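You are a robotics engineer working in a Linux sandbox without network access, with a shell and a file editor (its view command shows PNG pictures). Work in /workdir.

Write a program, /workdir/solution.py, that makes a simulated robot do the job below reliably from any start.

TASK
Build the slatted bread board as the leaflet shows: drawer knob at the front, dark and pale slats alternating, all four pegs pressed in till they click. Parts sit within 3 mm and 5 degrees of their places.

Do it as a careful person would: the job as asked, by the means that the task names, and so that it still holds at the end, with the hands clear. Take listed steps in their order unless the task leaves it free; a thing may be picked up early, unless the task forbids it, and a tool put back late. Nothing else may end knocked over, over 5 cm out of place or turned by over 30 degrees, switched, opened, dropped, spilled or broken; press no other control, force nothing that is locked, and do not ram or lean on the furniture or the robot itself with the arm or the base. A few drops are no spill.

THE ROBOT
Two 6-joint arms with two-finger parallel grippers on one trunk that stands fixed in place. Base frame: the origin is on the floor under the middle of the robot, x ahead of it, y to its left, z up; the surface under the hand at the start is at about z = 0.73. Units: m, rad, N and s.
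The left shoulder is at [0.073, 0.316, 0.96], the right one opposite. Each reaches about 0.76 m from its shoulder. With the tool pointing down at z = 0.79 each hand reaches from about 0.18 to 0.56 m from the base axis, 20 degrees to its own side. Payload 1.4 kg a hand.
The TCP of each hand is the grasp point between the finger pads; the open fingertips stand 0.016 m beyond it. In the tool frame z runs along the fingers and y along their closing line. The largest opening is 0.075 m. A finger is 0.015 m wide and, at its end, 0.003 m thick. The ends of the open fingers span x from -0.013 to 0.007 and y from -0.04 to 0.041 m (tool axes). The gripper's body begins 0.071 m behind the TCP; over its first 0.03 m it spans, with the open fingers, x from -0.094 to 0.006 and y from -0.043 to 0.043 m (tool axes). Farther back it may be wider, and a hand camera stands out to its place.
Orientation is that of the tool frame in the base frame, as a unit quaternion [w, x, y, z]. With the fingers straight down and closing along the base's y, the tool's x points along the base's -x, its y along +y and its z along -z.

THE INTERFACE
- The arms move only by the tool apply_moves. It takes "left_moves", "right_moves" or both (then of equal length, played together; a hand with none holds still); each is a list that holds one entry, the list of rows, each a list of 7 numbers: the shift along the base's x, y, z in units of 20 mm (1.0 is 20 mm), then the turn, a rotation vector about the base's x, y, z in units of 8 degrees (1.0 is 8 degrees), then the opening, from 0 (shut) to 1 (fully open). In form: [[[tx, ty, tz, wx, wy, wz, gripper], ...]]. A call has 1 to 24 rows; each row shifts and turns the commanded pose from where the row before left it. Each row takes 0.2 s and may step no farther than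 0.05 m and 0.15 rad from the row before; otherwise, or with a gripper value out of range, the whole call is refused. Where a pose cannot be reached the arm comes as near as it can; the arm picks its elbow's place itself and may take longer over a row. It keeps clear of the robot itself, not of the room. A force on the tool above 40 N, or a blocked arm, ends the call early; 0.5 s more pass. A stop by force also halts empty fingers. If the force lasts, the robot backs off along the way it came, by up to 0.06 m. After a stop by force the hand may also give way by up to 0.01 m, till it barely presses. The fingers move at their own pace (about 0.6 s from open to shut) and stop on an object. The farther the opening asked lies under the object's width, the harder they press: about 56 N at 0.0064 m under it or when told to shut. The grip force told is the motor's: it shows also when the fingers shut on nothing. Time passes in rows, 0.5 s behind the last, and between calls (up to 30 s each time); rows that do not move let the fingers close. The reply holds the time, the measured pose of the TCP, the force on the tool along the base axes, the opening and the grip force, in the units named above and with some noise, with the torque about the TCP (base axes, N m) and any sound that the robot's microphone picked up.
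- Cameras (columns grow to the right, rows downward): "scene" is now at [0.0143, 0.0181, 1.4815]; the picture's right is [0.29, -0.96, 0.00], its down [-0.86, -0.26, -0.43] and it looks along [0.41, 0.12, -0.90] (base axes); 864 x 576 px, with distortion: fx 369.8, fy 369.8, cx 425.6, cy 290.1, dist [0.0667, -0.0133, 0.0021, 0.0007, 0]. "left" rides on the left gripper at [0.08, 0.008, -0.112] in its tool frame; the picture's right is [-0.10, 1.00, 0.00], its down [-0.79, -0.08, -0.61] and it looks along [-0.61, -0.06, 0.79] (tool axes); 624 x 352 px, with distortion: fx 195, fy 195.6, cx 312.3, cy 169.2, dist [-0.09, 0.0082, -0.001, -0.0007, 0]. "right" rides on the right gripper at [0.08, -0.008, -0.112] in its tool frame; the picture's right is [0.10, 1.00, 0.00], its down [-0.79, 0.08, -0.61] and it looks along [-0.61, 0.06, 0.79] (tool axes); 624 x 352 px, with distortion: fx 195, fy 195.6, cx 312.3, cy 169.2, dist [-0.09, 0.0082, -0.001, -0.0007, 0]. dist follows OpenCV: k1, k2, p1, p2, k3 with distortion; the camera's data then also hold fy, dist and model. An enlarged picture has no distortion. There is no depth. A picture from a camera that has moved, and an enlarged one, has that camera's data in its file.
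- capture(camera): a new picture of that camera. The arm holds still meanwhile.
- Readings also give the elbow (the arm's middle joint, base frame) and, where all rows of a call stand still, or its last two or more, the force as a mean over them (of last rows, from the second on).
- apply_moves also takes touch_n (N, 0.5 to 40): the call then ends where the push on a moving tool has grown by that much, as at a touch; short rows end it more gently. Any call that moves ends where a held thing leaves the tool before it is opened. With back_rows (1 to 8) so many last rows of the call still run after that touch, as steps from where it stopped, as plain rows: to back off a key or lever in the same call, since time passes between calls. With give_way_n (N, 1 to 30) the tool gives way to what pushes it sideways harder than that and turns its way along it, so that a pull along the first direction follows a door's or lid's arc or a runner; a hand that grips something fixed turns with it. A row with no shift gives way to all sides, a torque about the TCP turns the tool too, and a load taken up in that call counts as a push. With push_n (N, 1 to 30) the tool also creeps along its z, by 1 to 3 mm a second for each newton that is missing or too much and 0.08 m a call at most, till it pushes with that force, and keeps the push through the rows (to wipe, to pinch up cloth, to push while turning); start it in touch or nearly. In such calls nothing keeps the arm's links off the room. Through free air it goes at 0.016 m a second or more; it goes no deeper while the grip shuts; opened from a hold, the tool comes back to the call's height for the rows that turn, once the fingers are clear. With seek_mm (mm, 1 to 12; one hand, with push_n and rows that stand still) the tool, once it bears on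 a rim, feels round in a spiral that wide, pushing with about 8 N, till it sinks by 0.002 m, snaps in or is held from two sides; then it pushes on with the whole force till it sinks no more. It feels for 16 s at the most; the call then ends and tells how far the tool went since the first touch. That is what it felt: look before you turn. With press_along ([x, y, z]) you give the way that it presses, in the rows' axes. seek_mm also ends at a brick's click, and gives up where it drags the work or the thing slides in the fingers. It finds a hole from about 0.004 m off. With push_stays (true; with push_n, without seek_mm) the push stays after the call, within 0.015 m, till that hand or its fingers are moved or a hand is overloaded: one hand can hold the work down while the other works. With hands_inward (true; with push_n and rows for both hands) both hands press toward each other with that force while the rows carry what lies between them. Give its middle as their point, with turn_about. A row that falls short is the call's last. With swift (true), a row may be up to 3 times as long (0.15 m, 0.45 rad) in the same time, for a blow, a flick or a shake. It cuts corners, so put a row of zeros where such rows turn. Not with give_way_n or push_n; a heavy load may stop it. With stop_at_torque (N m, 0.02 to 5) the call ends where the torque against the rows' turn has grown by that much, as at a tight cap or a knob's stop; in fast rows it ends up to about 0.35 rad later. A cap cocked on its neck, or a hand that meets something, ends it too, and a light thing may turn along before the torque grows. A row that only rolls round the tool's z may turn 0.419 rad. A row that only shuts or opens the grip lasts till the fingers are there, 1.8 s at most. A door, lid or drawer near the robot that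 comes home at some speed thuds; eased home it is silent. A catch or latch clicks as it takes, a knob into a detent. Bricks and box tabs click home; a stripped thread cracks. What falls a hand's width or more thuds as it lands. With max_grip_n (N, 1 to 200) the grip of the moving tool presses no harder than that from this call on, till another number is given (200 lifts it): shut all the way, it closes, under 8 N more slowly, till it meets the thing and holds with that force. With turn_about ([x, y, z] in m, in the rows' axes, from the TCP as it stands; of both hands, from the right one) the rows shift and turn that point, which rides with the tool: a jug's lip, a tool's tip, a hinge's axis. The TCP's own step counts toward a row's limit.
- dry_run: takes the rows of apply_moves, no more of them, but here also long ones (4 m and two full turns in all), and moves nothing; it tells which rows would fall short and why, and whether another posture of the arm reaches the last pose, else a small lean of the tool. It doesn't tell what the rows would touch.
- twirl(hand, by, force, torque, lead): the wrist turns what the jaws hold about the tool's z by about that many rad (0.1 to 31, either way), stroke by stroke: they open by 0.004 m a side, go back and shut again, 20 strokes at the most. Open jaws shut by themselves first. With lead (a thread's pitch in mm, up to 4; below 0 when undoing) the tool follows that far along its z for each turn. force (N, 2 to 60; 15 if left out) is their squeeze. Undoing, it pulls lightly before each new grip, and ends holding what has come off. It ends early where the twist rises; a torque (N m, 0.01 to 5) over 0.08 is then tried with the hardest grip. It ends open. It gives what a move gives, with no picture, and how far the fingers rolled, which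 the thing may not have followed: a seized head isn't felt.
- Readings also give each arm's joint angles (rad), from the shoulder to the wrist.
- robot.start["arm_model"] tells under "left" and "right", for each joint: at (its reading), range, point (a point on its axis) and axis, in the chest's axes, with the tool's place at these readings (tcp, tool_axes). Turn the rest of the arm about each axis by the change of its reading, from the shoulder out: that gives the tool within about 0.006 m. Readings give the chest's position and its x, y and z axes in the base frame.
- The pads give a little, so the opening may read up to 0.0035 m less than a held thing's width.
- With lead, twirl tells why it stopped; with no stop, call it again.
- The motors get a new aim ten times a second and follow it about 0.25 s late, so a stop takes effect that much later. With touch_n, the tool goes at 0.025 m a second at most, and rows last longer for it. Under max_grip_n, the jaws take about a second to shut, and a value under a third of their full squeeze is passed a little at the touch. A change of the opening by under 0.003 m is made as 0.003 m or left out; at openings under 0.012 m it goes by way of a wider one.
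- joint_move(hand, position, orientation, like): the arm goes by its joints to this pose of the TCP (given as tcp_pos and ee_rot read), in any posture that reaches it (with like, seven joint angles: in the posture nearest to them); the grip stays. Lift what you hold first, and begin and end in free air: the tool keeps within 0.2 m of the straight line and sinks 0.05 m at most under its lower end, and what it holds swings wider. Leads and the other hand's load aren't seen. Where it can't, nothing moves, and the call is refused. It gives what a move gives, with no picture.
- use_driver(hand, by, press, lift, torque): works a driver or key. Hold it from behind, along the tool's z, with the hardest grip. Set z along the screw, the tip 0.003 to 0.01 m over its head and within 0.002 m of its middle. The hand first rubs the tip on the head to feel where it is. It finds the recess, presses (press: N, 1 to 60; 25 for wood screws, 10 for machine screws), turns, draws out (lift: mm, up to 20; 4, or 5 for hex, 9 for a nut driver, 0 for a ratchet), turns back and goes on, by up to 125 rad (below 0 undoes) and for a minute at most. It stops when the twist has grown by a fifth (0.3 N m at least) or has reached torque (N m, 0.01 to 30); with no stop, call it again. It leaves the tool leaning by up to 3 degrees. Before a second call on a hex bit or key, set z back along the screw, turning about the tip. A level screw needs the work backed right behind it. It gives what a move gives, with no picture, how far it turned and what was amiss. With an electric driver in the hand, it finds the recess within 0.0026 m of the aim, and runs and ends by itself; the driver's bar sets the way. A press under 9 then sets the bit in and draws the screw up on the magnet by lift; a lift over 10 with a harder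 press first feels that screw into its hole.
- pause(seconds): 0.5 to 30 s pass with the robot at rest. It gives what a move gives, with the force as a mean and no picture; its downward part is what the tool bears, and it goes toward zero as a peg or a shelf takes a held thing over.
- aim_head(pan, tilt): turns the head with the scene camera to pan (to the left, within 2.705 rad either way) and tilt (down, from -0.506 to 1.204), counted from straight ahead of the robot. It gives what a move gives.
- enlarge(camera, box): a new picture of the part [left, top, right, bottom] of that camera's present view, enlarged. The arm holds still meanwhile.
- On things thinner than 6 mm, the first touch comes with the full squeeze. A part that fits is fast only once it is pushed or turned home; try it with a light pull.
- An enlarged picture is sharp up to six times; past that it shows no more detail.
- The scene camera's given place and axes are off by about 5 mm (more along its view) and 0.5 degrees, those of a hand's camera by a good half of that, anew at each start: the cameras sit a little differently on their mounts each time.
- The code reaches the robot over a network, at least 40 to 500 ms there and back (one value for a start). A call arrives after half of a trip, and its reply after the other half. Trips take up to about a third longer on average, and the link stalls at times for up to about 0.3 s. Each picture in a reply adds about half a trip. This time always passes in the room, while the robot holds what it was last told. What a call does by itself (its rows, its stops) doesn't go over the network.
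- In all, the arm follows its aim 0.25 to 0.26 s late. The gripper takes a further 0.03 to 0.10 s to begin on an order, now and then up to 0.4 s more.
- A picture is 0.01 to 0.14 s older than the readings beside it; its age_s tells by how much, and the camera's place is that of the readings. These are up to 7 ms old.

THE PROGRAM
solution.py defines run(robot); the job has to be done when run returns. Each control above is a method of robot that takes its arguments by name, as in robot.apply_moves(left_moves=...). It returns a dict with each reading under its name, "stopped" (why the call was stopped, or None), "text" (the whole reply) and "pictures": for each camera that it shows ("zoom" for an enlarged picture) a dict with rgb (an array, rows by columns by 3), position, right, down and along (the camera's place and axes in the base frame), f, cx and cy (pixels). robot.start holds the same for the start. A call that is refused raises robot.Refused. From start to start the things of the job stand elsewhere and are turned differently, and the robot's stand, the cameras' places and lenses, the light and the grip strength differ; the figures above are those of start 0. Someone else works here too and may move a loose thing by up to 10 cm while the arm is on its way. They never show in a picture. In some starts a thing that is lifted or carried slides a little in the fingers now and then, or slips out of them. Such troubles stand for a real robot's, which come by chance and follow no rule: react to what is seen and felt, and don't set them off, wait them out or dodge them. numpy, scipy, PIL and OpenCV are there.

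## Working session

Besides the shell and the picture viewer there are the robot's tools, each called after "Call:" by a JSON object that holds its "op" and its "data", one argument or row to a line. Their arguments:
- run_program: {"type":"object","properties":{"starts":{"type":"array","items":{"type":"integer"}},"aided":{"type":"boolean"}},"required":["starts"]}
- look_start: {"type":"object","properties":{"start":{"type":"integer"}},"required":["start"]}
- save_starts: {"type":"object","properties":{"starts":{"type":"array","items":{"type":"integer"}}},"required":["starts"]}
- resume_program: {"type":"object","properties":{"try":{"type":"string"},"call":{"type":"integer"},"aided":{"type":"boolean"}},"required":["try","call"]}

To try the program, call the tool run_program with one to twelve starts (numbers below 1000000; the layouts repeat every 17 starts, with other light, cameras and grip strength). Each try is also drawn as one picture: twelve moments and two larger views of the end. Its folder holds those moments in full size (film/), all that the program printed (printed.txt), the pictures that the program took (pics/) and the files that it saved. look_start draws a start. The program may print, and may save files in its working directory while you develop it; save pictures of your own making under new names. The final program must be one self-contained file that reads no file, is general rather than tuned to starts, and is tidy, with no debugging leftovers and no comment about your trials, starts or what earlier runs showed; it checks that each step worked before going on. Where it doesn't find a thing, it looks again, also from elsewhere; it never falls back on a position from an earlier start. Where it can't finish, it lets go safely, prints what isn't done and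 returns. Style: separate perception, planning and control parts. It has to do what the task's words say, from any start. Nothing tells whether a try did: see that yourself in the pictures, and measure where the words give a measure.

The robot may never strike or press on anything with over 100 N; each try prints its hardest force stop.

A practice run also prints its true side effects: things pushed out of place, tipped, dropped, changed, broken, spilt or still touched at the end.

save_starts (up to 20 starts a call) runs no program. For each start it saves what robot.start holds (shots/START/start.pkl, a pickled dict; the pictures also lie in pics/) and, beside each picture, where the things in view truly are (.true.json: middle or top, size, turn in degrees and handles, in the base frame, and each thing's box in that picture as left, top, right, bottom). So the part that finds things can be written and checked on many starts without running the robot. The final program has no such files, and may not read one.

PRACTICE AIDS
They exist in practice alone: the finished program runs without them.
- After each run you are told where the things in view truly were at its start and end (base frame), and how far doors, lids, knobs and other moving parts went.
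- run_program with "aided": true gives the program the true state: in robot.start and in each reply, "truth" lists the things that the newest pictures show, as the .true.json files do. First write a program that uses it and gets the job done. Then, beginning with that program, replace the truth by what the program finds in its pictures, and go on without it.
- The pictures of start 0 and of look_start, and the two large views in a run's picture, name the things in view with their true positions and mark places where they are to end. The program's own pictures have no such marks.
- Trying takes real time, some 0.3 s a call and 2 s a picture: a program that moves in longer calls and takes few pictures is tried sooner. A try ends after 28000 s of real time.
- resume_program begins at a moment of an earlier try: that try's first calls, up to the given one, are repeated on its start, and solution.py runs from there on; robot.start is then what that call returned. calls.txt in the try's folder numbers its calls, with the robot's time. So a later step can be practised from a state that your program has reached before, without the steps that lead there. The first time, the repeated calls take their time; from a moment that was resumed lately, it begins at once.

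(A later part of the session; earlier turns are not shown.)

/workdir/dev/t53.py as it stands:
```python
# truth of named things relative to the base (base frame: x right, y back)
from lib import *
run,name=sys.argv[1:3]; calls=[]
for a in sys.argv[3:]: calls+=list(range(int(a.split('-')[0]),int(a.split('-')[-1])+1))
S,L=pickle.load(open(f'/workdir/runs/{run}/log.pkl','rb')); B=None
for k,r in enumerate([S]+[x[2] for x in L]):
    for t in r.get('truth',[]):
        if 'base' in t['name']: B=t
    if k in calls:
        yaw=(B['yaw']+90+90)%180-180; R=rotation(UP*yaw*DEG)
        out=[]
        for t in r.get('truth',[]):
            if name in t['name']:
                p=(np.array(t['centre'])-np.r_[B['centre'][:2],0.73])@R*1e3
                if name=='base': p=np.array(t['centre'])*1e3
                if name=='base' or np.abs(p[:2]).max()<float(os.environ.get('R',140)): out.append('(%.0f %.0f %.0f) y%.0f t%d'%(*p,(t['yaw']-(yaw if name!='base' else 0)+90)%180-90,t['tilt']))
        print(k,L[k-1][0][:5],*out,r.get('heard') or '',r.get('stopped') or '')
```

View /workdir/runs/018_start152/film.png

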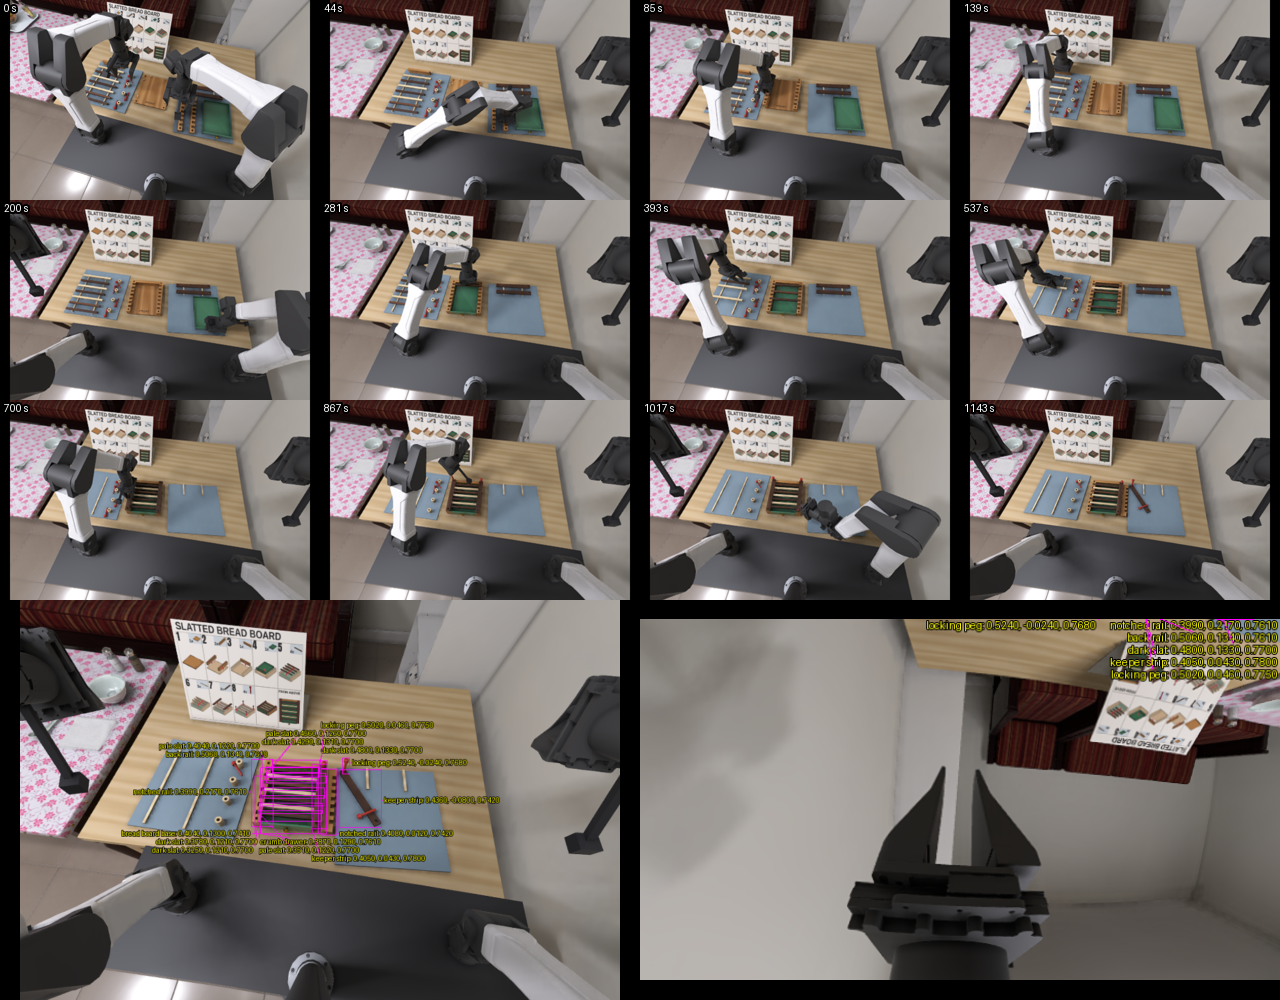

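```bash
cd /workdir && ls src dev && wc -l src/* && cat src/60_skills.py
```

```text
dev:
_e.py
_t.py
_x.py
e1.py
e2.py
e3.py
ed.py
ex_seek.py
exp_common.py
geo1.py
geo2.py
lib.py
mock.py
pics.py
replay.py
resume.py
short.py
snap.py
snaplib.py
strip.py
t1.py
t10.py
t100.py
t101.py
t102.py
t103.py
t104.py
t11.py
t12.py
t13.py
t14.py
t15.py
t16.py
t17.py
t18.py
t19.py
t2.py
t20.py
t21.py
t22.py
t23.py
t24.py
t25.py
t26.py
t27.py
t28.py
t29.py
t3.py
t30.py
t31.py
t32.py
t33.py
t34.py
t35.py
t36.py
t37.py
t38.py
t39.py
t4.py
t40.py
t41.py
t42.py
t43.py
t44.py
t45.py
t46.py
t47.py
t48.py
t49.py
t5.py
t50.py
t51.py
t52.py
t53.py
t54.py
t55.py
t56.py
t57.py
t58.py
t59.py
t6.py
t60.py
t61.py
t62.py
t63.py
t64.py
t65.py
t66.py
t67.py
t68.py
t69.py
t7.py
t70.py
t71.py
t72.py
t73.py
t8.py
t80.py
t81.py
t82.py
t83.py
t84.py
t85.py
t86.py
t87.py
t88.py
t89.py
t9.py
t90.py
t91.py
t92.py
t93.py
t94.py
t95.py
t96.py
t97.py
t98.py
t99.py
tail.py
unstream.py
x1.py
x2.py
x3.py

src:
00_head.py
10_shapes.py
20_fit.py
25_find.py
27_table.py
30_arm.py
40_plan.py
50_control.py
55_eyes.py
60_skills.py
70_job.py
   106 src/00_head.py
   174 src/10_shapes.py
   343 src/20_fit.py
   377 src/25_find.py
    77 src/27_table.py
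   132 src/30_arm.py
   395 src/40_plan.py
   164 src/50_control.py
   328 src/55_eyes.py
   510 src/60_skills.py
   268 src/70_job.py
  2874 total
# ---------------------------------------------------------------------------
# Control: taking, fitting, sliding and pressing parts
# ---------------------------------------------------------------------------

PARKING = {"left": (0.45, -0.5, 1.45, 1.25, 0, 0), "right": (0, -0.5, 1.45, 1.25, 0, 0)}
TOOL_DOWN = turn(y=np.pi)
DOWNWARD = np.r_[-UP, 0, 0, 0]
CARRIED = spread((0.4, 0.3, 0.8), (0.4, 0.9, 0.4))
PIVOTED = spread((1, 0.4, 0.6), (0.3, 2.5, 0.3))
PRESSES = (12, 17, 20, 20, 22, 22, 24, 24, 26, 26, 26, 26)  # N
# Where a peg feels for the rail's hole under the keeper, along the base's x and y
PECKS = np.array([(0.3, 0), (0.3, 0), (1.7, 0), (-1.1, 0), (0.3, 1.3), (0.3, -1.3), (0.3, 0), (3, 0), (-2.5, 0),
                  (1.5, 1.2), (-1, -1.2), (1.5, -1.2), (-1, 1.2), (4.5, 0), (-4, 0)]) * MM
POISE, PEG_PLAY = 4.5 * MM, 0.5 * MM
PEG_DRAG = 6  # N; more is felt only where a peg stands on a rim

# A gate is a rim that a part has to pass, with ways through it (best first) and the height under
# which the part is through (both heights in mm over its seat). Each stage of a way gives the place
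# of the part's lowest corner (mm across, along and over the rim), how far the part is tipped toward
# that corner (degrees along and across) and how far it is swung about its middle. The corner
# goes in first and slides up to the walls, which then guide the rest.
Gate = namedtuple("Gate", "rim ways through sides", defaults=[(1,)])
END_FIRST = [(0, -3, 2, 3, 0, 0), (0, -3, -6, 3, 0, 0), (0, 5, -6, 3, 0, 0), (0, 5, -7, 0, 0, 0),
             (0, 1.5, -11, 0, 0, 0)]
RIM_FIRST = [(-2.2, 0, 1.5, 0, 14, 0), (-2.2, 0, -3, 0, 14, 0), (3.5, 0, -3, 0, 14, 0),
             (3.5, 2, -3.5, 0, 12, 0), (3.5, -2, -4, 0, 9, 0), (2.5, 1.5, -4.5, 0, 5, 0),
             (1.5, -1, -5, 0, 2, 0), (0, 0, -7.5, 0, 0, 0)]


def corner_first(inset, roll):
    return [(-inset, -3, 1.5, 3, roll, 0), (-inset, -3, -4, 3, roll, 0), (2.5 - inset, 4.5, -4.5, 3, roll, 0),
            (0.5 - inset, 3, -4, -0.3, roll, 0), (3.5, 2.5, -4.3, -0.3, roll, 0), (3.5, 2.5, -4.5, 0, 18, 0),
            (3.5, 2.5, -5.2, 0, 14, 1.2), (3.5, 2.5, -6.2, 0, 11, -1.2), (3, 2, -7.5, 0, 7, 1.2),
            (3, 2, -8, 0, 3, -1.2), (1, 1, -9, 0, 0, 0), (0, 0, -13.5, 0, 0, 0)]


def front_first(roll):
    return [(8, -6, 3, 6, roll, 0), (8, -6, -8, 6, roll, 0), (8, 7, -8, 6, roll, 0),
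            (8, 6, -9, 0, roll, 0), (8, 2, -21, 0, roll, 0), (4, 0, -20, 0, 0, 0)]


def straight(top, depth):
    return [(0, 0, top, 0, 0, 0), (0, 0, -depth, 0, 0, 0)]


PEG_SET = 30
HOLD_OFF = 14 * MM
ONTO_DOWELS = Gate(DOWEL_HEIGHT, [straight(1.5, DOWEL_HEIGHT + 1.5)], 2.5)
INTO_NOTCHES = Gate(NOTCH_DEPTH, [corner_first(4.5, 28), corner_first(3, 20)], 2.3, (1, -1))
GATES = {
    "rail": [ONTO_DOWELS],
    "back": [Gate(RAIL_HEIGHT, [END_FIRST], RAIL_HEIGHT - 6.5), ONTO_DOWELS],
    "drawer": [Gate(RAIL_HEIGHT, [front_first(roll) for roll in (5, 2.5, 0)], RAIL_HEIGHT - 8, (-1,)),
               Gate(0, [straight(1.5, 2)], 4)],
    "dark": [INTO_NOTCHES],
    "pale": [INTO_NOTCHES],
    "keeper": [Gate(0, [straight(5, 0)], 7)],
}
THROUGH_KEEPER = Gate(KEEPER_TOP - PEG_SET, [RIM_FIRST], KEEPER_TOP - PEG_SET - 3.8)
INTO_HOLDER = Gate(HOLDER_HEIGHT - 12, [RIM_FIRST], HOLDER_HEIGHT - 12 - 3.8)

# One gate on a part's way, with the body that has the gate and the part's seat in that body's frame
Leg = namedtuple("Leg", "host seat gate")


def ends_of(part):
    """The middles of the two ends of a part's underside, or a peg's tip, in its own frame."""
    if part.kind == "peg":
        return np.zeros((1, 3))
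    low, high = part.shape.bounds
    along = np.abs(GRIPS[part.kind].site[:3, 1]) * (high - low) / 2
    return (low + high) / 2 * (1, 1, 0) + np.array([-along, along])


def miss_of(part, goal):
    """How far a part's ends are from their places at a goal, in the room's axes."""
    return carry(part.T, ends_of(part)) - carry(goal, ends_of(part))


class Skills:
    def __init__(self, hands, table, eyes, planner):
        self.hands, self.table, self.eyes, self.planner = hands, table, eyes, planner
        self.attempt = None

    def travel(self, hand, goal):
        hand.follow(self.planner.route(hand, goal))

    def park(self, hand):
        if not hand.parked:
            self.travel(hand, hand.model.true(hand.model.kinematics.forward(np.array(PARKING[hand.side]))))
            hand.parked = True

    def engage(self, hand):
        """Clears the other arm away, and trues this one up if that is still to do."""
        for other in self.hands:
            if other is not hand:
                self.park(other)
        if hand.calibrated:
            return
        side = 1 if hand.side == "left" else -1
        x, y, _ = self.table.base.centre
        hand.opening = FULL_OPENING
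        for shift, z, yaw in ((0.05, 0.87, 0), (0.1, 0.85, -50)):
            goal = flat_pose(min(x - 0.07, 0.42), y + side * shift, z, side * yaw * DEG) @ TOOL_DOWN
            inward = unit((hand.model.kinematics.foot - goal[:3, 3]) * (1, 1, 0))
            goals = [shifted(goal, inward * way) for way in np.arange(0, 0.2, 0.01)]
            self.travel(hand, max(goals, key=lambda T: min(hand.model.room(T), 0.1)))
            self.eyes.look(hand)
            if not hand.calibrated and self.eyes.find_fingers(hand):
                hand.calibrated = True
                self.eyes.look(hand)

    def withdraw(self, hand):
        """From wherever a step was broken off: puts back what the hand holds, and parks it."""
        if hand.parked:
            return
        hand.relax()
        if not hand.load and hand.opening == 0 and hand.width > 3 * MM:
            hand.set_opening(min(hand.width + 6 * MM, FULL_OPENING))
        if hand.frame.T[2, 3] < TABLE_Z + 0.12:
            hand.play(paced([hand.aim, shifted(hand.aim, UP * 35 * MM)], 12 * MM))
        if hand.load:
            self.put_down(hand, self.planner.rest_for(hand))
        self.park(hand)

    def release(self, hand):
        """The last resort: lowers the load onto whatever is under it, and lets go."""
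        part = hand.load
        if not part:
            return
        others = [b for b in self.table.obstacles() if b is not part]
        points = carry(part.T, SKINS[part.kind])
        drop = (points[:, 2] - heights(others, points[:, :2])).min()
        hand.trace([shifted(hand.aim, UP * -max(drop, 0))])
        self.let_go(hand, None)

    def search(self, kind):
        """Looks over the table from above the mats and the board, till one more part of a kind is found."""
        table, known = self.table, len(self.table.of_kind(kind))
        places = [body.centre for body in table.of_kind("mat", "base")]
        for (x, y, _), heading in itertools.product(places, (70, -70)):
            T = flat_pose(min(x, 0.45), y, 0.9, heading * DEG) @ TOOL_DOWN
            hand = max(self.hands, key=lambda h: h.model.room(T))
            if hand.model.room(T) > 0 and len(table.of_kind(kind)) == known:
                self.engage(hand)
                self.travel(hand, T)
                self.eyes.search(hand)

    # -- taking -------------------------------------------------------------

    def grip(self, move):
        """Looks at a part from above it, goes down round it and shuts the fingers."""
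        hand, part, planner, eyes = move.hand, move.part, self.planner, self.eyes
        self.engage(hand)
        T = planner.rolled(part, move.grasp, move.roll)
        self.attempt = hand, T
        hand.opening = planner.opening_for(part, T, move.width) or move.width + LETTING_GO
        self.travel(hand, shifted(T, UP * HOVER))
        low = part.corners[:, 2].max() + 5 * MM - carry(T, (0, 0, TIP))[2]
        subject = part.chain()[-1]
        level = subject.trusted and (subject.kind == "peg" or np.abs(subject.T[2, :3]).max() > 0.9999)
        for height, shift in ((low, 3 if subject.trusted else 4), (0, 1)):
            view = eyes.look(hand)
            doubt = leeway(subject, shift, 0.6 * shift) if level else spread(shift, 0.6 * shift)
            if not eyes.find_part(hand, view, subject, doubt, () if level else eyes.tiles):
                part.misses += 1
                raise Setback("the %s isn't where it was" % part.kind)
            if height:
                eyes.mind_neighbours(hand, view)
            T = planner.rolled(part, move.grasp, move.roll)
            hand.go(shifted(T, UP * height), 12 * MM)
        hand.settle(T, PADS[None, :3, 3], 1.2 * MM, 2)
        hand.set_opening(0.0)
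        note("shut", hand.width / MM, offset(T, hand.frame.T) / spread(1, 1))
        if not -3.5 * MM < hand.width - move.width < 2.5 * MM:
            part.misses += 1
            raise Setback("the fingers missed the %s" % part.kind)
        part.misses, part.trusted = 0, True

    def take(self, move):
        hand, part = move.hand, move.part
        self.grip(move)
        part.ride_on(hand.frame)
        part.local = self.squared(part, move.grasp)
        hand.load, hand.load_width = part, move.width
        start = hand.aim
        free = shifted(start, UP * (32 if part.kind == "peg" else 10) * MM)
        hand.follow([[start, free], [free, shifted(start, UP * HOVER)]], 14 * MM)
        along, pivot = (1, 2) if part.kind == "drawer" else (2, 1.2)
        doubt = spread((along, 0.6, 1.2), (1 + abs(move.roll) / 3, pivot, 0.6))
        self.eyes.find_load(hand, [self.eyes.look(hand)], doubt)

    @staticmethod
    def squared(part, grasp):
        """A part's pose in the hand once the pads have squared it up."""
        change = offset(PADS, part.local @ grasp @ PADS)
        if part.kind == "peg":
            change[3:] = 0
        return PADS @ nudge(change * (1, 0, 1, 0, 1, 0)) @ inverse(PADS) @ inverse(grasp)

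    # -- putting ------------------------------------------------------------

    def bring(self, hand, T, tolerance, tries):
        """Holds the load at a pose in free air."""
        part = hand.load
        hand.settle(T @ inverse(part.local), carry(part.local, ends_of(part)), tolerance, tries)

    def lead(self, hand, poses, step=3 * MM):
        hand.trace([T @ inverse(hand.load.local) for T in poses], step)

    def let_go(self, hand, parent):
        part = hand.load
        part.ride_on(parent)
        hand.load = None
        hand.set_opening(hand.load_width + LETTING_GO)
        rise = max(part.corners[:, 2].max() + 8 * MM - carry(hand.frame.T, (0, 0, TIP))[2], 15 * MM)
        hand.go(shifted(hand.aim, UP * rise), 10 * MM)
        return part

    def put_down(self, hand, rest):
        part = hand.load
        self.attempt = hand, rest @ inverse(part.local)
        if part.kind == "peg" and rest[2, 2] > 0.9:
            return self.put_in_holder(hand, rest)
        above = shifted(rest, UP * 22 * MM)
        self.travel(hand, above @ inverse(part.local))
        self.eyes.find_load(hand, [self.eyes.look(hand)], CARRIED)
        self.bring(hand, above, 1.5 * MM, 2)
        down = shifted(rest, UP * -2 * MM) @ inverse(part.local)
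        hand.play(paced([hand.aim, down], 5 * MM, ease=False), touch_n=10)
        self.let_go(hand, None).put(rest)

    def put_in_holder(self, hand, rest):
        holder = self.table.nearest("holder", rest[:3, 3])
        self.insert(hand, [Leg(holder, pose(UP * 12 * MM, inverse(holder.T) @ rest), INTO_HOLDER)])
        self.let_go(hand, None).put(rest)

    def put_in(self, hand, seat):
        """Fits the load to the board and lets go of it."""
        part, base = hand.load, self.table.base
        self.attempt = hand, base.T @ seat @ inverse(part.local)
        if part.kind == "peg":
            self.set_peg(hand, seat)
        else:
            self.insert(hand, [Leg(base, seat, gate) for gate in GATES[part.kind]])
        self.let_go(hand, base)
        part.local = seat.copy()
        if part.kind == "peg":
            self.eyes.find_depth(part, [self.eyes.look(hand, without=[part])], hand.bodies)

    def set_peg(self, hand, seat):
        """Leads a peg through the keeper, which lies loose and slides with it, into the rail."""
        keeper = self.table.nearest("keeper", (self.table.base.T @ seat)[:3, 3])
        over_hole = inverse(keeper.local) @ seat
        over_hole[:2, 3] = 0, np.sign(over_hole[1, 3]) * HOLE_Y * MM
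        leg = Leg(keeper, over_hole, THROUGH_KEEPER)
        keeper.trusted = False
        try:
            self.insert(hand, [leg], lambda: self.peck(hand, leg, seat))
        finally:
            keeper.trusted = True
        far_hole = carry(keeper.local, -over_hole[:3, 3] * (1, 1, 0))
        along = (seat[:3, 3] - far_hole) * np.sign(over_hole[1, 3])
        keeper.local = flat_pose(*seat[:2, 3], RAIL_TOP * MM, np.arctan2(-along[0], along[1])) @ pose(
            -over_hole[:3, 3] * (1, 1, 0))

    def peck(self, hand, leg, seat):
        """With a peg in the keeper's hole: draws that over the rail's, and dips till the peg sinks.

        The keeper shows where the peg is better than the peg does, since its height is known.
        """
        peg, keeper, goal = hand.load, leg.host, self.table.base.T @ seat
        axes, rail_top = self.table.base.T[:2, :2], (RAIL_TOP - PEG_SET) * MM
        pinned = any(abs(b.local[0, 3] - seat[0, 3]) < 10 * MM for b in self.table.board() if b.kind == "peg")
        aim, gaps, play = pose((*peg.T[:2, 3], goal[2, 3] + rail_top + POISE), goal), [], np.zeros(2)
        for aside in PECKS:
            self.bring(hand, aim, MM, 2)
            for _ in range(2):
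                from_above = self.sight(hand, keeper, True)[1:]
                gaps.append((keeper.T @ leg.seat - peg.T)[:2, 3])
                if np.linalg.norm(gaps[0]) > 7 * MM or np.linalg.norm(gaps[-1] - gaps[0]) > 4 * MM:
                    return False
                self.eyes.refit(hand, from_above, keeper)
                hole, before = (keeper.local @ leg.seat - seat)[:2, 3], peg.T[:2, 3]
                step = axes @ ((aside - hole - play) * (1, 0.3 if pinned else 1))
                note("peck", aside / MM, "hole", hole / MM, "gap", gaps[-1] / MM, "play", play / MM)
                if np.linalg.norm(step) < 0.7 * MM:
                    break
                aim[:2, 3] = before + step
                self.bring(hand, aim, 0.5 * MM, 3)
                play = play + (peg.T[:2, 3] - before) @ axes
                play *= PEG_PLAY / max(np.linalg.norm(play), PEG_PLAY)
            if self.dip(hand) and self.is_below(hand, goal, rail_top - 2 * MM):
                self.lead(hand, [pose((*peg.T[:2, 3], goal[2, 3] - MM), goal)])
                return True
            level = goal[2, 3] + rail_top
            aim[2, 3] = np.clip(peg.T[2, 3], level - 2.5 * MM, level + 2.5 * MM) + POISE
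        return False

    def dip(self, hand):
        """Lowers a peg in short steps while it follows; harder pushes would swing it in the fingers."""
        heights = []
        for step in (4, 2.5, 2.5, 2.5):
            hand.trace([shifted(hand.aim, UP * -step * MM)], 2.5 * MM)
            heights.append(hand.load.T[2, 3])
            lag = heights[-1] - heights[0] + 2.2 * MM * (len(heights) - 1)
            note("dip", (hand.load.T[:3, 3] - self.table.base.T[:3, 3]) @ self.table.base.T[:3, :3] / MM, lag / MM, hand.reply[hand.side + "_wrist_force"])
            if lag > 1.6 * MM or hand.upthrust > 2 * PEG_DRAG:
                return False
        return True

    def insert(self, hand, legs, finish=lambda: True):
        """Brings the load through its gates to its seat, with a fresh start if it bears on a rim."""
        part, first = hand.load, legs[0]
        for attempt in range(4):
            ways = [self.way_in(hand, leg, attempt if leg is first else 0) for leg in legs]
            self.line_up(hand, first, ways[0], attempt > 0)
            if all(self.pass_gate(hand, *pair, attempt) for pair in zip(legs, ways)) and finish():
                return
            height = miss_of(part, first.host.T @ first.seat)[:, 2].min()
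            hand.trace([shifted(hand.aim, UP * ((first.gate.rim + 17) * MM - height))], 6 * MM)
        raise Setback("the %s didn't go in" % part.kind)

    def way_in(self, hand, leg, attempt):
        """The load's poses at the stages of a gate, in the seat's frame.

        The end at the hand's camera goes first. Later attempts take another corner and a wider sweep.
        """
        part, grasp, goal = hand.load, inverse(hand.load.local), leg.host.T @ leg.seat
        ways = np.array(leg.gate.ways, float) * np.r_[np.full(2, 1.4 if attempt > 1 else 1), 1, 1, 1, 1]
        if part.kind == "peg":
            heading = np.arctan2(-grasp[0, 1], grasp[1, 1])
            corners = [(turn(z=heading + k * np.pi / 2), np.array([4 * MM, 0, 0]), 1, 1) for k in (0, 2, 1, 3)]
        else:
            axes = pose(R=GRIPS[part.kind].site)
            half = np.abs(carry(inverse(axes), part.shape.corners)).max(0)
            end = np.sign(carry(inverse(part.T @ axes), hand.camera.T[:3, 3])[1])
            corners = [(axes, half * (side, end, 0), side, end) for side in leg.gate.sides]
        options = []
        for k, rank in itertools.product(range(len(corners)), range(len(ways))):
            axes, corner, side, end = corners[k]
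            way = np.array([axes @ pose(corner + np.array([side * across, end * along, leg.gate.rim + up]) * MM)
                            @ turn(x=-end * pitch * DEG) @ turn(y=side * roll * DEG) @ pose(-corner)
                            @ turn(z=swing * DEG) @ inverse(axes)
                            for across, along, up, pitch, roll, swing in ways[rank]])
            tools = goal @ np.array([shifted(way[0], UP * HOLD_OFF), *way]) @ grasp
            room = hand.model.room(tools).min()
            fits = room > 0 and self.planner.clear(tools[len(tools) // 3], hand.load_width, [part])
            outward, _, upward = tools[0, :3, 2]
            merit = (min(room, 0.15) - 0.06 * (k > 1) - 0.1 * rank - 0.03 * upward
                     - 0.04 * outward * (len(leg.gate.sides) > 1))
            options.append((fits and room > 0.05, fits, merit, way))
        options.sort(key=lambda option: option[:3], reverse=True)
        return options[attempt % max(sum(option[0] for option in options), 1)][-1]

    def line_up(self, hand, leg, way, again):
        """Holds the load over its first gate and measures both from there."""
        part = hand.load
        T = shifted(leg.host.T @ leg.seat @ way[0], UP * HOLD_OFF)
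        if np.linalg.norm(offset(part.T, T)[:3]) < 40 * MM and miss_of(part, T)[:, 2].min() > -5 * MM and (
                np.linalg.norm(offset(part.T, T)[3:]) < 35 * DEG):
            hand.go(T @ inverse(part.local), 15 * MM)
        else:
            self.travel(hand, T @ inverse(part.local))
        self.gauge(hand, self.sight(hand, leg.host, False), 6 * MM * (again and part.kind != "peg"))

    def sight(self, hand, host, close):
        """Measures what the load is to go into; gives the hand's picture and, if it is of use, the scene's."""
        part, base, eyes, box = hand.load, self.table.base, self.eyes, WIDE_VIEW
        if close:
            ends = carry(part.T, ends_of(part))
            near = ends[np.linalg.norm(ends - hand.camera.T[:3, 3], axis=1).argmin()]
            if part.kind == "drawer":
                near = near + part.T[:3, :3] @ (0, -0.08, 0)
            around = np.array(list(itertools.product((-0.02, 0.02), (-0.02, 0.02), (-0.015, 0.015))))
            box = eyes.close_box(hand, np.vstack([near + around, hand.frame.T[:3, 3]]))
        view, found = eyes.look(hand, box), True
        if host is base or (base in host.chain() and not close):
            found = eyes.find_part(hand, view, base, leeway(base, 0.7, 0.15) if close else leeway(base, 2, 0.5))
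        from_above = eyes.second_view(hand)
        if not (found or from_above):
            raise Setback("the base isn't where it was")
        if host is not base and not any(eyes.find_part(hand, view, host, leeway(host, *doubt))
                                        for doubt in ((2, 0.5), (6, 2.5))):
            raise Setback("the %s isn't where it was" % host.kind)
        return [view] + from_above

    def gauge(self, hand, views, slid=0.0):
        """Measures the load, which may have slid along itself."""
        kind = hand.load.kind
        doubt = CARRIED * (2 if kind in ("peg", "drawer") else 1) + (slid, 0, 0, 0, 0, 0)
        if not self.eyes.find_load(hand, views, doubt):
            raise Setback("the %s has shifted in the fingers" % kind)

    def pass_gate(self, hand, leg, way, attempt):
        """Leads the load through a gate; at a plain one it also feels about for the opening."""
        part, (host, seat, gate) = hand.load, leg
        self.bring(hand, shifted(host.T @ seat @ way[0], UP * 2.5 * MM), 1.2 * MM, 2)
        self.gauge(hand, self.sight(hand, host, True))
        way = host.T @ seat @ way
        self.bring(hand, way[0], 0.6 * MM, 3)
        note("aimed", miss_of(part, way[0]) / MM)
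        self.lead(hand, way[1:], 2.5 * MM)
        if part.kind == "peg" and hand.upthrust > PEG_DRAG + 2 * attempt:
            note("blocked", hand.upthrust)
            return False
        through = (gate.through + 0.3 * attempt) * MM
        if self.is_below(hand, host.T @ seat, through):
            return True
        if len(way) > 2 or not gate.rim:
            return False
        touching = shifted(way[0], UP * -4.5 * MM)
        middle = carry(touching, ends_of(part)).mean(0)
        self.lead(hand, [pose(middle + radius * np.array([np.cos(a), np.sin(a), 0]))
                         @ turn(z=radius / 0.15 * np.sin(2.5 * a)) @ pose(-middle) @ touching
                         for a, radius in zip(np.arange(36) * np.pi / 3, np.linspace(1.5, 4.5, 36) * MM)]
                  + [touching, way[-1]], 5 * MM)
        return self.is_below(hand, host.T @ seat, through)

    def is_below(self, hand, goal, height):
        """Whether the load is seen to have sunk to some height over a goal.

        The soft arm's readings hide much of a blockage, and a bar pivots between the pads:
        so it is judged by a picture, and near the grip.
        """
        part = hand.load
        note("felt", miss_of(part, goal) / MM)
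        view, held, points = self.eyes.look(hand, bent=True), part.local, np.zeros((1, 3))
        if part.kind in ("drawer", "dark", "pale"):
            self.eyes.find_load(hand, [view], PIVOTED)
            if miss_of(part, goal)[:, 2].max() > height + 3 * MM:
                note("pivoted", miss_of(part, goal) / MM)
                return False
            part.local = held
        if part.kind != "peg":
            along, gripped = GRIPS[part.kind].site[:3, 1], (inverse(part.local) @ PADS)[:3, 3]
            points = np.array([gripped - 0.04 * along, gripped + 0.04 * along, points[0]])
        miss = carry(part.T, points) - carry(goal, points)
        note("gate", height / MM, miss / MM)
        return miss[:, 2].max() < height and np.linalg.norm(miss[:, :2], axis=1).max() < 8 * MM

    # -- sliding and pressing -------------------------------------------------

    def slide(self, move, body, goal, tolerance):
        """Grips a part and slides the body that it belongs to over what it rests on.

        The soft arm is led by the pull that the step before took, but never leans on the body.
        """
        hand, kinematics, pads = move.hand, move.hand.model.kinematics, PADS[:3, 3]
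        self.grip(move)
        level, hold = body.T[2, 3], inverse(body.T) @ hand.frame.T
        gripped, way = carry(hold, pads) * (1, 1, 0), offset(body.T, goal)
        for _ in range(int(np.linalg.norm(way[:2]) / (12 * MM) + abs(way[5]) / (5 * DEG)) + 14):
            pull = kinematics.wrench(hand.frame.T, hand.aim, pads)
            note("slid", way / spread(1, 1), pull[:3], pull[3:] * 10, hand.reply[hand.side + "_wrist_force"])
            if np.linalg.norm(way[:2]) + 0.1 * abs(way[5]) < tolerance:
                break
            if np.abs(offset(hand.frame.T, hand.aim)[3:]).max() > 22 * DEG:
                raise Setback("the %s doesn't slide" % body.kind)
            pull[2] = -1.5
            share = 1 / max(np.linalg.norm(way[:2]) / (12 * MM) + abs(way[5]) / (5 * DEG), 1)
            hand.trace([kinematics.aim_for(between(body.T, goal, share) @ hold, pull, pads)], 6 * MM)
            x, y, _ = carry(hand.frame.T, pads)
            body.put(flat_pose(x, y, level, yaw_of(hand.frame.T @ inverse(hold))) @ pose(-gripped))
            way = offset(body.T, goal)
        hand.trace([shifted(body.T @ hold, UP * -MM)])
        hand.set_opening(move.width + 2 * LETTING_GO)
        hand.go(shifted(hand.aim, UP * HOVER), 15 * MM)

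    def press(self, peg):
        """Presses a peg's head with the shut fingertips till it clicks; tells if it did.

        A peg that leans jams, so the fingertips are watched and steered to stay over its hole.
        """
        base, eyes = self.table.base, self.eyes
        peg.local[2, 3] = PEG_SET * MM
        hand, T = self.planner.press_for(peg)
        self.attempt, hold = (hand, T), inverse(peg.T) @ T
        self.engage(hand)
        hand.opening = 0.0
        self.travel(hand, shifted(T, UP * 25 * MM))
        for height in (11 * MM, 6 * MM):
            eyes.find_part(hand, eyes.look(hand, without=[peg]), base, leeway(base, 2, 0.5))
            hand.settle(shifted(peg.T @ hold, UP * height), FINGERTIP[None], 0.8 * MM, 3)
        T, aside, depth = peg.T @ hold, np.zeros(2), PEG_SET * MM
        head = carry(T, FINGERTIP)
        note("press", hand.side, hand.model.kinematics.joints(T))
        hand.play([hand.aim] * 12, push_n=4, press_along=[0, 0, -1])
        for force in PRESSES:
            felt = carry(hand.frame.T, FINGERTIP) - head
            eyes.look(hand, without=[peg], bent=True)
            seen = carry(hand.frame.T, FINGERTIP) - head
            note("pressing", force, "felt", felt / MM, "seen", seen / MM, "aside", aside / MM, hand.reply[hand.side + "_wrist_force"])
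            if np.linalg.norm(seen[:2]) > 8 * MM:
                break
            aside, depth = np.clip(aside - 1.5 * seen[:2], -12 * MM, 12 * MM), PEG_SET * MM + seen[2]
            touching = shifted(T, (*aside, felt[2]))
            hand.trace([hand.model.kinematics.aim_for(touching, force * DOWNWARD, FINGERTIP)], 4 * MM)
            if hand.heard_click():
                depth = PEG_Z * MM
                break
        hand.relax()
        hand.go(shifted(hand.aim, UP * 25 * MM), 10 * MM)
        peg.local[2, 3] = depth
        if depth < (PEG_Z + 1) * MM:
            return True
        hand.mishaps.append(T)
        return False
```

```bash
cd /workdir/dev && python3 t53.py 018_start152 peg 578-662 | cut -c1-200 | head -120
```

```text
578 apply (87 99 65) y0 t0 (-88 97 63) y4 t2  
579 apply (87 99 65) y0 t1 (-88 97 63) y4 t2  
580 enlar (87 99 65) y0 t1 (-88 97 63) y4 t2  
581 apply (87 99 65) y0 t1 (-88 97 63) y4 t2  
582 apply (87 99 65) y0 t1 (-88 97 63) y4 t2  
583 enlar (87 99 65) y0 t1 (-88 97 63) y4 t2  
584 enlar (87 99 65) y0 t1 (-88 97 63) y4 t2  
585 apply (87 99 65) y0 t1 (-88 97 63) y4 t2  
586 apply (87 99 65) y0 t1 (-88 97 63) y4 t2  
587 enlar (87 99 65) y0 t1 (-88 97 63) y4 t2  
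588 enlar (87 99 65) y0 t1 (-88 97 63) y4 t2  
589 apply (87 100 65) y0 t1 (-88 97 63) y4 t2  
590 apply (87 100 65) y0 t1 (-88 97 63) y4 t2  
591 apply (87 100 65) y0 t1 (-88 97 63) y4 t2  
592 apply (87 100 65) y0 t2 (-88 97 63) y4 t2  
593 apply (87 101 64) y0 t4 (-88 97 63) y4 t2  
594 apply (87 101 64) y0 t5 (-88 97 63) y4 t2  
595 apply (87 101 64) y0 t5 (-88 97 63) y4 t2  
596 enlar (87 101 64) y0 t5 (-88 97 63) y4 t2  
597 enlar (87 101 64) y0 t5 (-88 97 63) y4 t2  
598 apply (86 102 64) y-6 t5 (-88 97 63) y4 t2  
599 apply (86 102 64) y-8 t5 (-88 97 63) y4 t2  
600 apply (87 102 64) y-11 t5 (-88 97 63) y4 t2  
601 enlar (87 102 64) y-11 t4 (-88 97 63) y4 t2  
602 enlar (87 102 64) y-10 t4 (-88 97 63) y4 t2  
603 apply (88 102 63) y-8 t5 (-88 97 63) y4 t2  
604 apply (87 102 63) y3 t6 (-88 97 63) y4 t2  
605 apply (87 102 63) y9 t5 (-88 97 63) y4 t2  
606 apply (86 102 62) y6 t6 (-88 97 63) y4 t2  
607 apply (86 102 62) y7 t7 (-88 97 63) y4 t2  
608 apply (86 103 62) y7 t8 (-88 97 63) y4 t2  
609 apply (86 102 61) y12 t6 (-88 97 63) y4 t2  
610 apply (87 100 61) y13 t3 (-88 97 63) y4 t2  
611 enlar (87 100 61) y13 t3 (-88 97 63) y4 t2  
612 enlar (87 100 61) y13 t3 (-88 97 63) y4 t2  
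613 apply (87 100 61) y13 t3 (-88 97 63) y4 t2  
614 apply (87 100 61) y13 t3 (-88 97 63) y4 t2  
615 apply (87 100 61) y13 t3 (-88 97 63) y4 t2  
616 enlar (87 100 61) y13 t3 (-88 97 63) y4 t2  
617 enlar (87 100 61) y13 t3 (-88 97 63) y4 t2  
618 apply (87 101 61) y13 t3 (-88 97 63) y4 t2  
619 apply (87 101 61) y13 t3 (-88 97 63) y4 t2  
620 enlar (87 101 61) y13 t3 (-88 97 63) y4 t2  
621 enlar (87 101 61) y13 t3 (-88 97 63) y4 t2  
622 apply (87 101 61) y13 t3 (-88 97 63) y4 t2  
623 apply (87 101 61) y13 t3 (-88 97 63) y4 t2  
624 enlar (87 101 61) y13 t4 (-88 97 63) y4 t2  
625 enlar (87 101 61) y13 t4 (-88 97 63) y4 t2  
626 apply (87 101 61) y13 t4 (-88 97 63) y4 t2  
627 apply (87 101 61) y13 t4 (-88 97 63) y4 t2  
628 apply (87 102 62) y15 t6 (-88 97 63) y4 t2  
629 apply (86 103 62) y8 t7 (-88 97 63) y4 t2  
630 enlar (86 103 62) y8 t7 (-88 97 63) y4 t2  
631 enlar (86 103 62) y10 t7 (-88 97 63) y4 t2  
632 enlar (86 103 62) y11 t7 (-88 97 63) y4 t2  
633 apply (86 103 62) y11 t8 (-88 97 63) y4 t2  
634 apply (86 103 62) y11 t8 (-88 97 63) y4 t2  
635 apply (86 103 62) y11 t8 (-88 97 63) y4 t2  
636 enlar (86 103 62) y11 t8 (-88 97 63) y4 t2  
637 enlar (86 103 62) y11 t8 (-88 97 63) y4 t2  
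638 apply (86 103 62) y11 t8 (-88 97 63) y4 t2  
639 apply (86 103 62) y11 t8 (-88 97 63) y4 t2  
640 apply (86 103 63) y11 t9 (-88 97 63) y4 t2  
641 apply (86 103 63) y11 t9 (-88 97 63) y4 t2  
642 apply (86 103 63) y11 t9 (-88 97 63) y4 t2  
643 apply (86 103 63) y11 t9 (-88 97 63) y4 t2  
644 apply (86 103 63) y11 t9 (-88 97 63) y4 t2  
645 apply (86 103 63) y12 t8 (-88 97 63) y4 t2  
646 apply (86 103 63) y12 t8 (-88 97 63) y4 t2  
647 enlar (86 103 63) y12 t8 (-88 97 63) y4 t2  
648 enlar (86 103 63) y12 t8 (-88 97 63) y4 t2  
649 apply (86 104 63) y12 t9 (-88 97 63) y4 t2  
650 apply (86 104 64) y12 t9 (-88 97 63) y4 t2  
651 apply (-87 98 63) y4 t2  
652 enlar (-87 98 63) y4 t2  
653 apply (-87 98 63) y4 t2  
654 apply (-87 98 63) y4 t2  
655 apply (-87 98 63) y4 t2  
656 apply (-87 98 63) y4 t2  
657 enlar (-87 98 63) y4 t2  
658 apply (-87 98 63) y4 t2  
659 apply (-87 98 63) y4 t2  
660 apply (-87 98 63) y4 t2  
661 apply (-87 98 63) y4 t2  
662 enlar (-87 98 63) y4 t2  
```

```bash
cd /workdir/dev && cat t53.py; python3 t53.py 018_start152 keeper 575-662 | awk 'NR%2==0' | cut -c1-160; python3 t53.py 018_start152 notched 575-662 | awk 'NR%3==0' | cut -c1-160
```

```text
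# truth of named things relative to the base (base frame: x right, y back)
from lib import *
run,name=sys.argv[1:3]; calls=[]
for a in sys.argv[3:]: calls+=list(range(int(a.split('-')[0]),int(a.split('-')[-1])+1))
S,L=pickle.load(open(f'/workdir/runs/{run}/log.pkl','rb')); B=None
for k,r in enumerate([S]+[x[2] for x in L]):
    for t in r.get('truth',[]):
        if 'base' in t['name']: B=t
    if k in calls:
        yaw=(B['yaw']+90+90)%180-180; R=rotation(UP*yaw*DEG)
        out=[]
        for t in r.get('truth',[]):
            if name in t['name']:
                p=(np.array(t['centre'])-np.r_[B['centre'][:2],0.73])@R*1e3
                if name=='base': p=np.array(t['centre'])*1e3
                if name=='base' or np.abs(p[:2]).max()<float(os.environ.get('R',140)): out.append('(%.0f %.0f %.0f) y%.0f t%d'%(*p,(t['yaw']-(yaw if name!='base' else 0)+90)%180-90,t['tilt']))
        print(k,L[k-1][0][:5],*out,r.get('heard') or '',r.get('stopped') or '')
576 enlar (84 -0 52) y-1 t0 (-88 -0 52) y0 t0  
578 apply (84 -0 52) y-1 t0 (-88 -0 52) y0 t0  
580 enlar (83 2 52) y-2 t0 (-88 -0 52) y0 t0  
582 apply (83 2 53) y-2 t0 (-88 -0 52) y0 t0  
584 enlar (83 2 53) y-2 t0 (-88 -0 52) y0 t0  
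586 apply (87 1 52) y0 t0 (-88 -0 52) y0 t0  
588 enlar (87 1 52) y0 t0 (-88 -0 52) y0 t0  
590 apply (88 1 53) y1 t0 (-88 -0 52) y0 t0  
592 apply (87 2 52) y0 t0 (-88 -0 52) y0 t0  
594 apply (87 2 54) y0 t1 (-88 -0 52) y0 t0  
596 enlar (87 2 54) y0 t1 (-88 -0 52) y0 t0  
598 apply (88 3 54) y1 t1 (-88 -0 52) y0 t0  
600 apply (88 3 54) y1 t1 (-88 -0 52) y0 t0  
602 enlar (88 3 54) y0 t1 (-88 -0 52) y0 t0  
604 apply (89 3 54) y1 t1 (-88 -0 52) y0 t0  
606 apply (88 3 53) y1 t1 (-88 -0 52) y0 t0  
608 apply (87 3 54) y1 t1 (-88 -0 52) y0 t0  
610 apply (90 2 54) y2 t1 (-88 -0 52) y0 t0  
612 enlar (90 2 54) y2 t1 (-88 -0 52) y0 t0  
614 apply (91 2 53) y2 t0 (-88 -0 52) y0 t0  
616 enlar (91 2 52) y2 t0 (-88 -0 52) y0 t0  
618 apply (91 3 64) y3 t6 (-88 -0 52) y0 t0  
620 enlar (92 3 62) y3 t5 (-88 -0 52) y0 t0  
622 apply (88 3 56) y1 t2 (-88 -0 52) y0 t0  
624 enlar (88 3 56) y1 t2 (-88 -0 52) y0 t0  
626 apply (86 3 56) y0 t2 (-88 -0 52) y0 t0  
628 apply (86 3 56) y-1 t2 (-88 -0 52) y0 t0  
630 enlar (88 3 53) y1 t0 (-88 -0 52) y0 t0  
632 enlar (88 3 53) y1 t0 (-88 -0 52) y0 t0  
634 apply (87 4 54) y1 t1 (-88 -0 52) y0 t0  
636 enlar (87 4 54) y1 t1 (-88 -0 52) y0 t0  
638 apply (87 4 54) y1 t1 (-88 -0 52) y0 t0  
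640 apply (87 4 55) y1 t1 (-88 -0 52) y0 t0  
642 apply (87 4 55) y1 t1 (-88 -0 52) y0 t0  
644 apply (87 4 55) y1 t2 (-88 -0 52) y0 t0  
646 apply (91 4 58) y3 t0 (-88 -0 52) y0 t0  
648 enlar (91 4 58) y3 t0 (-88 -0 52) y0 t0  
650 apply (91 7 76) y3 t10 (-88 -0 52) y0 t0  
652 enlar (-87 -0 53) y0 t2  
654 apply (-87 -0 53) y0 t2  
656 apply (-87 -0 53) y0 t2  
658 apply (-87 -0 53) y0 t2  
660 apply (-87 -0 53) y0 t2  
662 enlar (-87 -0 53) y0 t2  
577 enlar (-88 -1 31) y0 t0 (88 0 31) y0 t0  
580 enlar (-88 -1 31) y0 t0 (88 0 31) y0 t0  
583 enlar (-88 -1 31) y0 t0 (88 0 31) y0 t0  
586 apply (-88 -1 31) y0 t0 (88 0 31) y0 t0  
589 apply (-88 -1 31) y0 t0 (88 0 31) y0 t0  
592 apply (-88 -1 31) y0 t0 (88 0 31) y0 t0  
595 apply (-88 -1 31) y0 t0 (87 0 31) y0 t0  
598 apply (-88 -0 31) y0 t0 (87 1 31) y0 t0  
601 enlar (-88 -0 31) y0 t0 (87 1 31) y0 t0  
604 apply (-88 -0 31) y0 t0 (87 1 31) y0 t0  
607 apply (-88 -0 31) y0 t0 (87 1 31) y0 t0  
610 apply (-88 -0 31) y0 t0 (87 1 31) y0 t0  
613 apply (-88 -0 31) y0 t0 (87 1 31) y0 t0  
616 enlar (-88 -0 31) y0 t0 (87 1 31) y0 t0  
619 apply (-88 -0 31) y0 t0 (87 1 31) y0 t0  
622 apply (-88 -0 31) y0 t0 (87 1 31) y0 t0  
625 enlar (-89 -0 31) y0 t0 (87 1 31) y0 t0  
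628 apply (-89 -0 31) y0 t0 (87 1 31) y0 t0  
631 enlar (-89 -0 31) y0 t0 (87 1 31) y0 t0  
634 apply (-89 -0 31) y0 t0 (87 1 31) y0 t0  
637 enlar (-89 -0 31) y0 t0 (87 1 31) y0 t0  
640 apply (-89 -0 31) y0 t0 (87 1 31) y0 t0  
643 apply (-89 -0 31) y0 t0 (87 1 31) y0 t0  
646 apply (-89 -0 31) y0 t0 (87 1 31) y0 t0  
649 apply (-89 -0 31) y0 t0 (87 1 31) y0 t0  
652 enlar (-88 -0 31) y0 t0 (101 -1 35) y-1 t40  
655 apply (-88 -0 31) y0 t0 (101 -1 35) y-1 t40  
658 apply (-88 -0 31) y0 t0 (101 -1 35) y-1 t40  
661 apply (-88 -0 31) y0 t0 (101 -1 35) y-1 t40  
```

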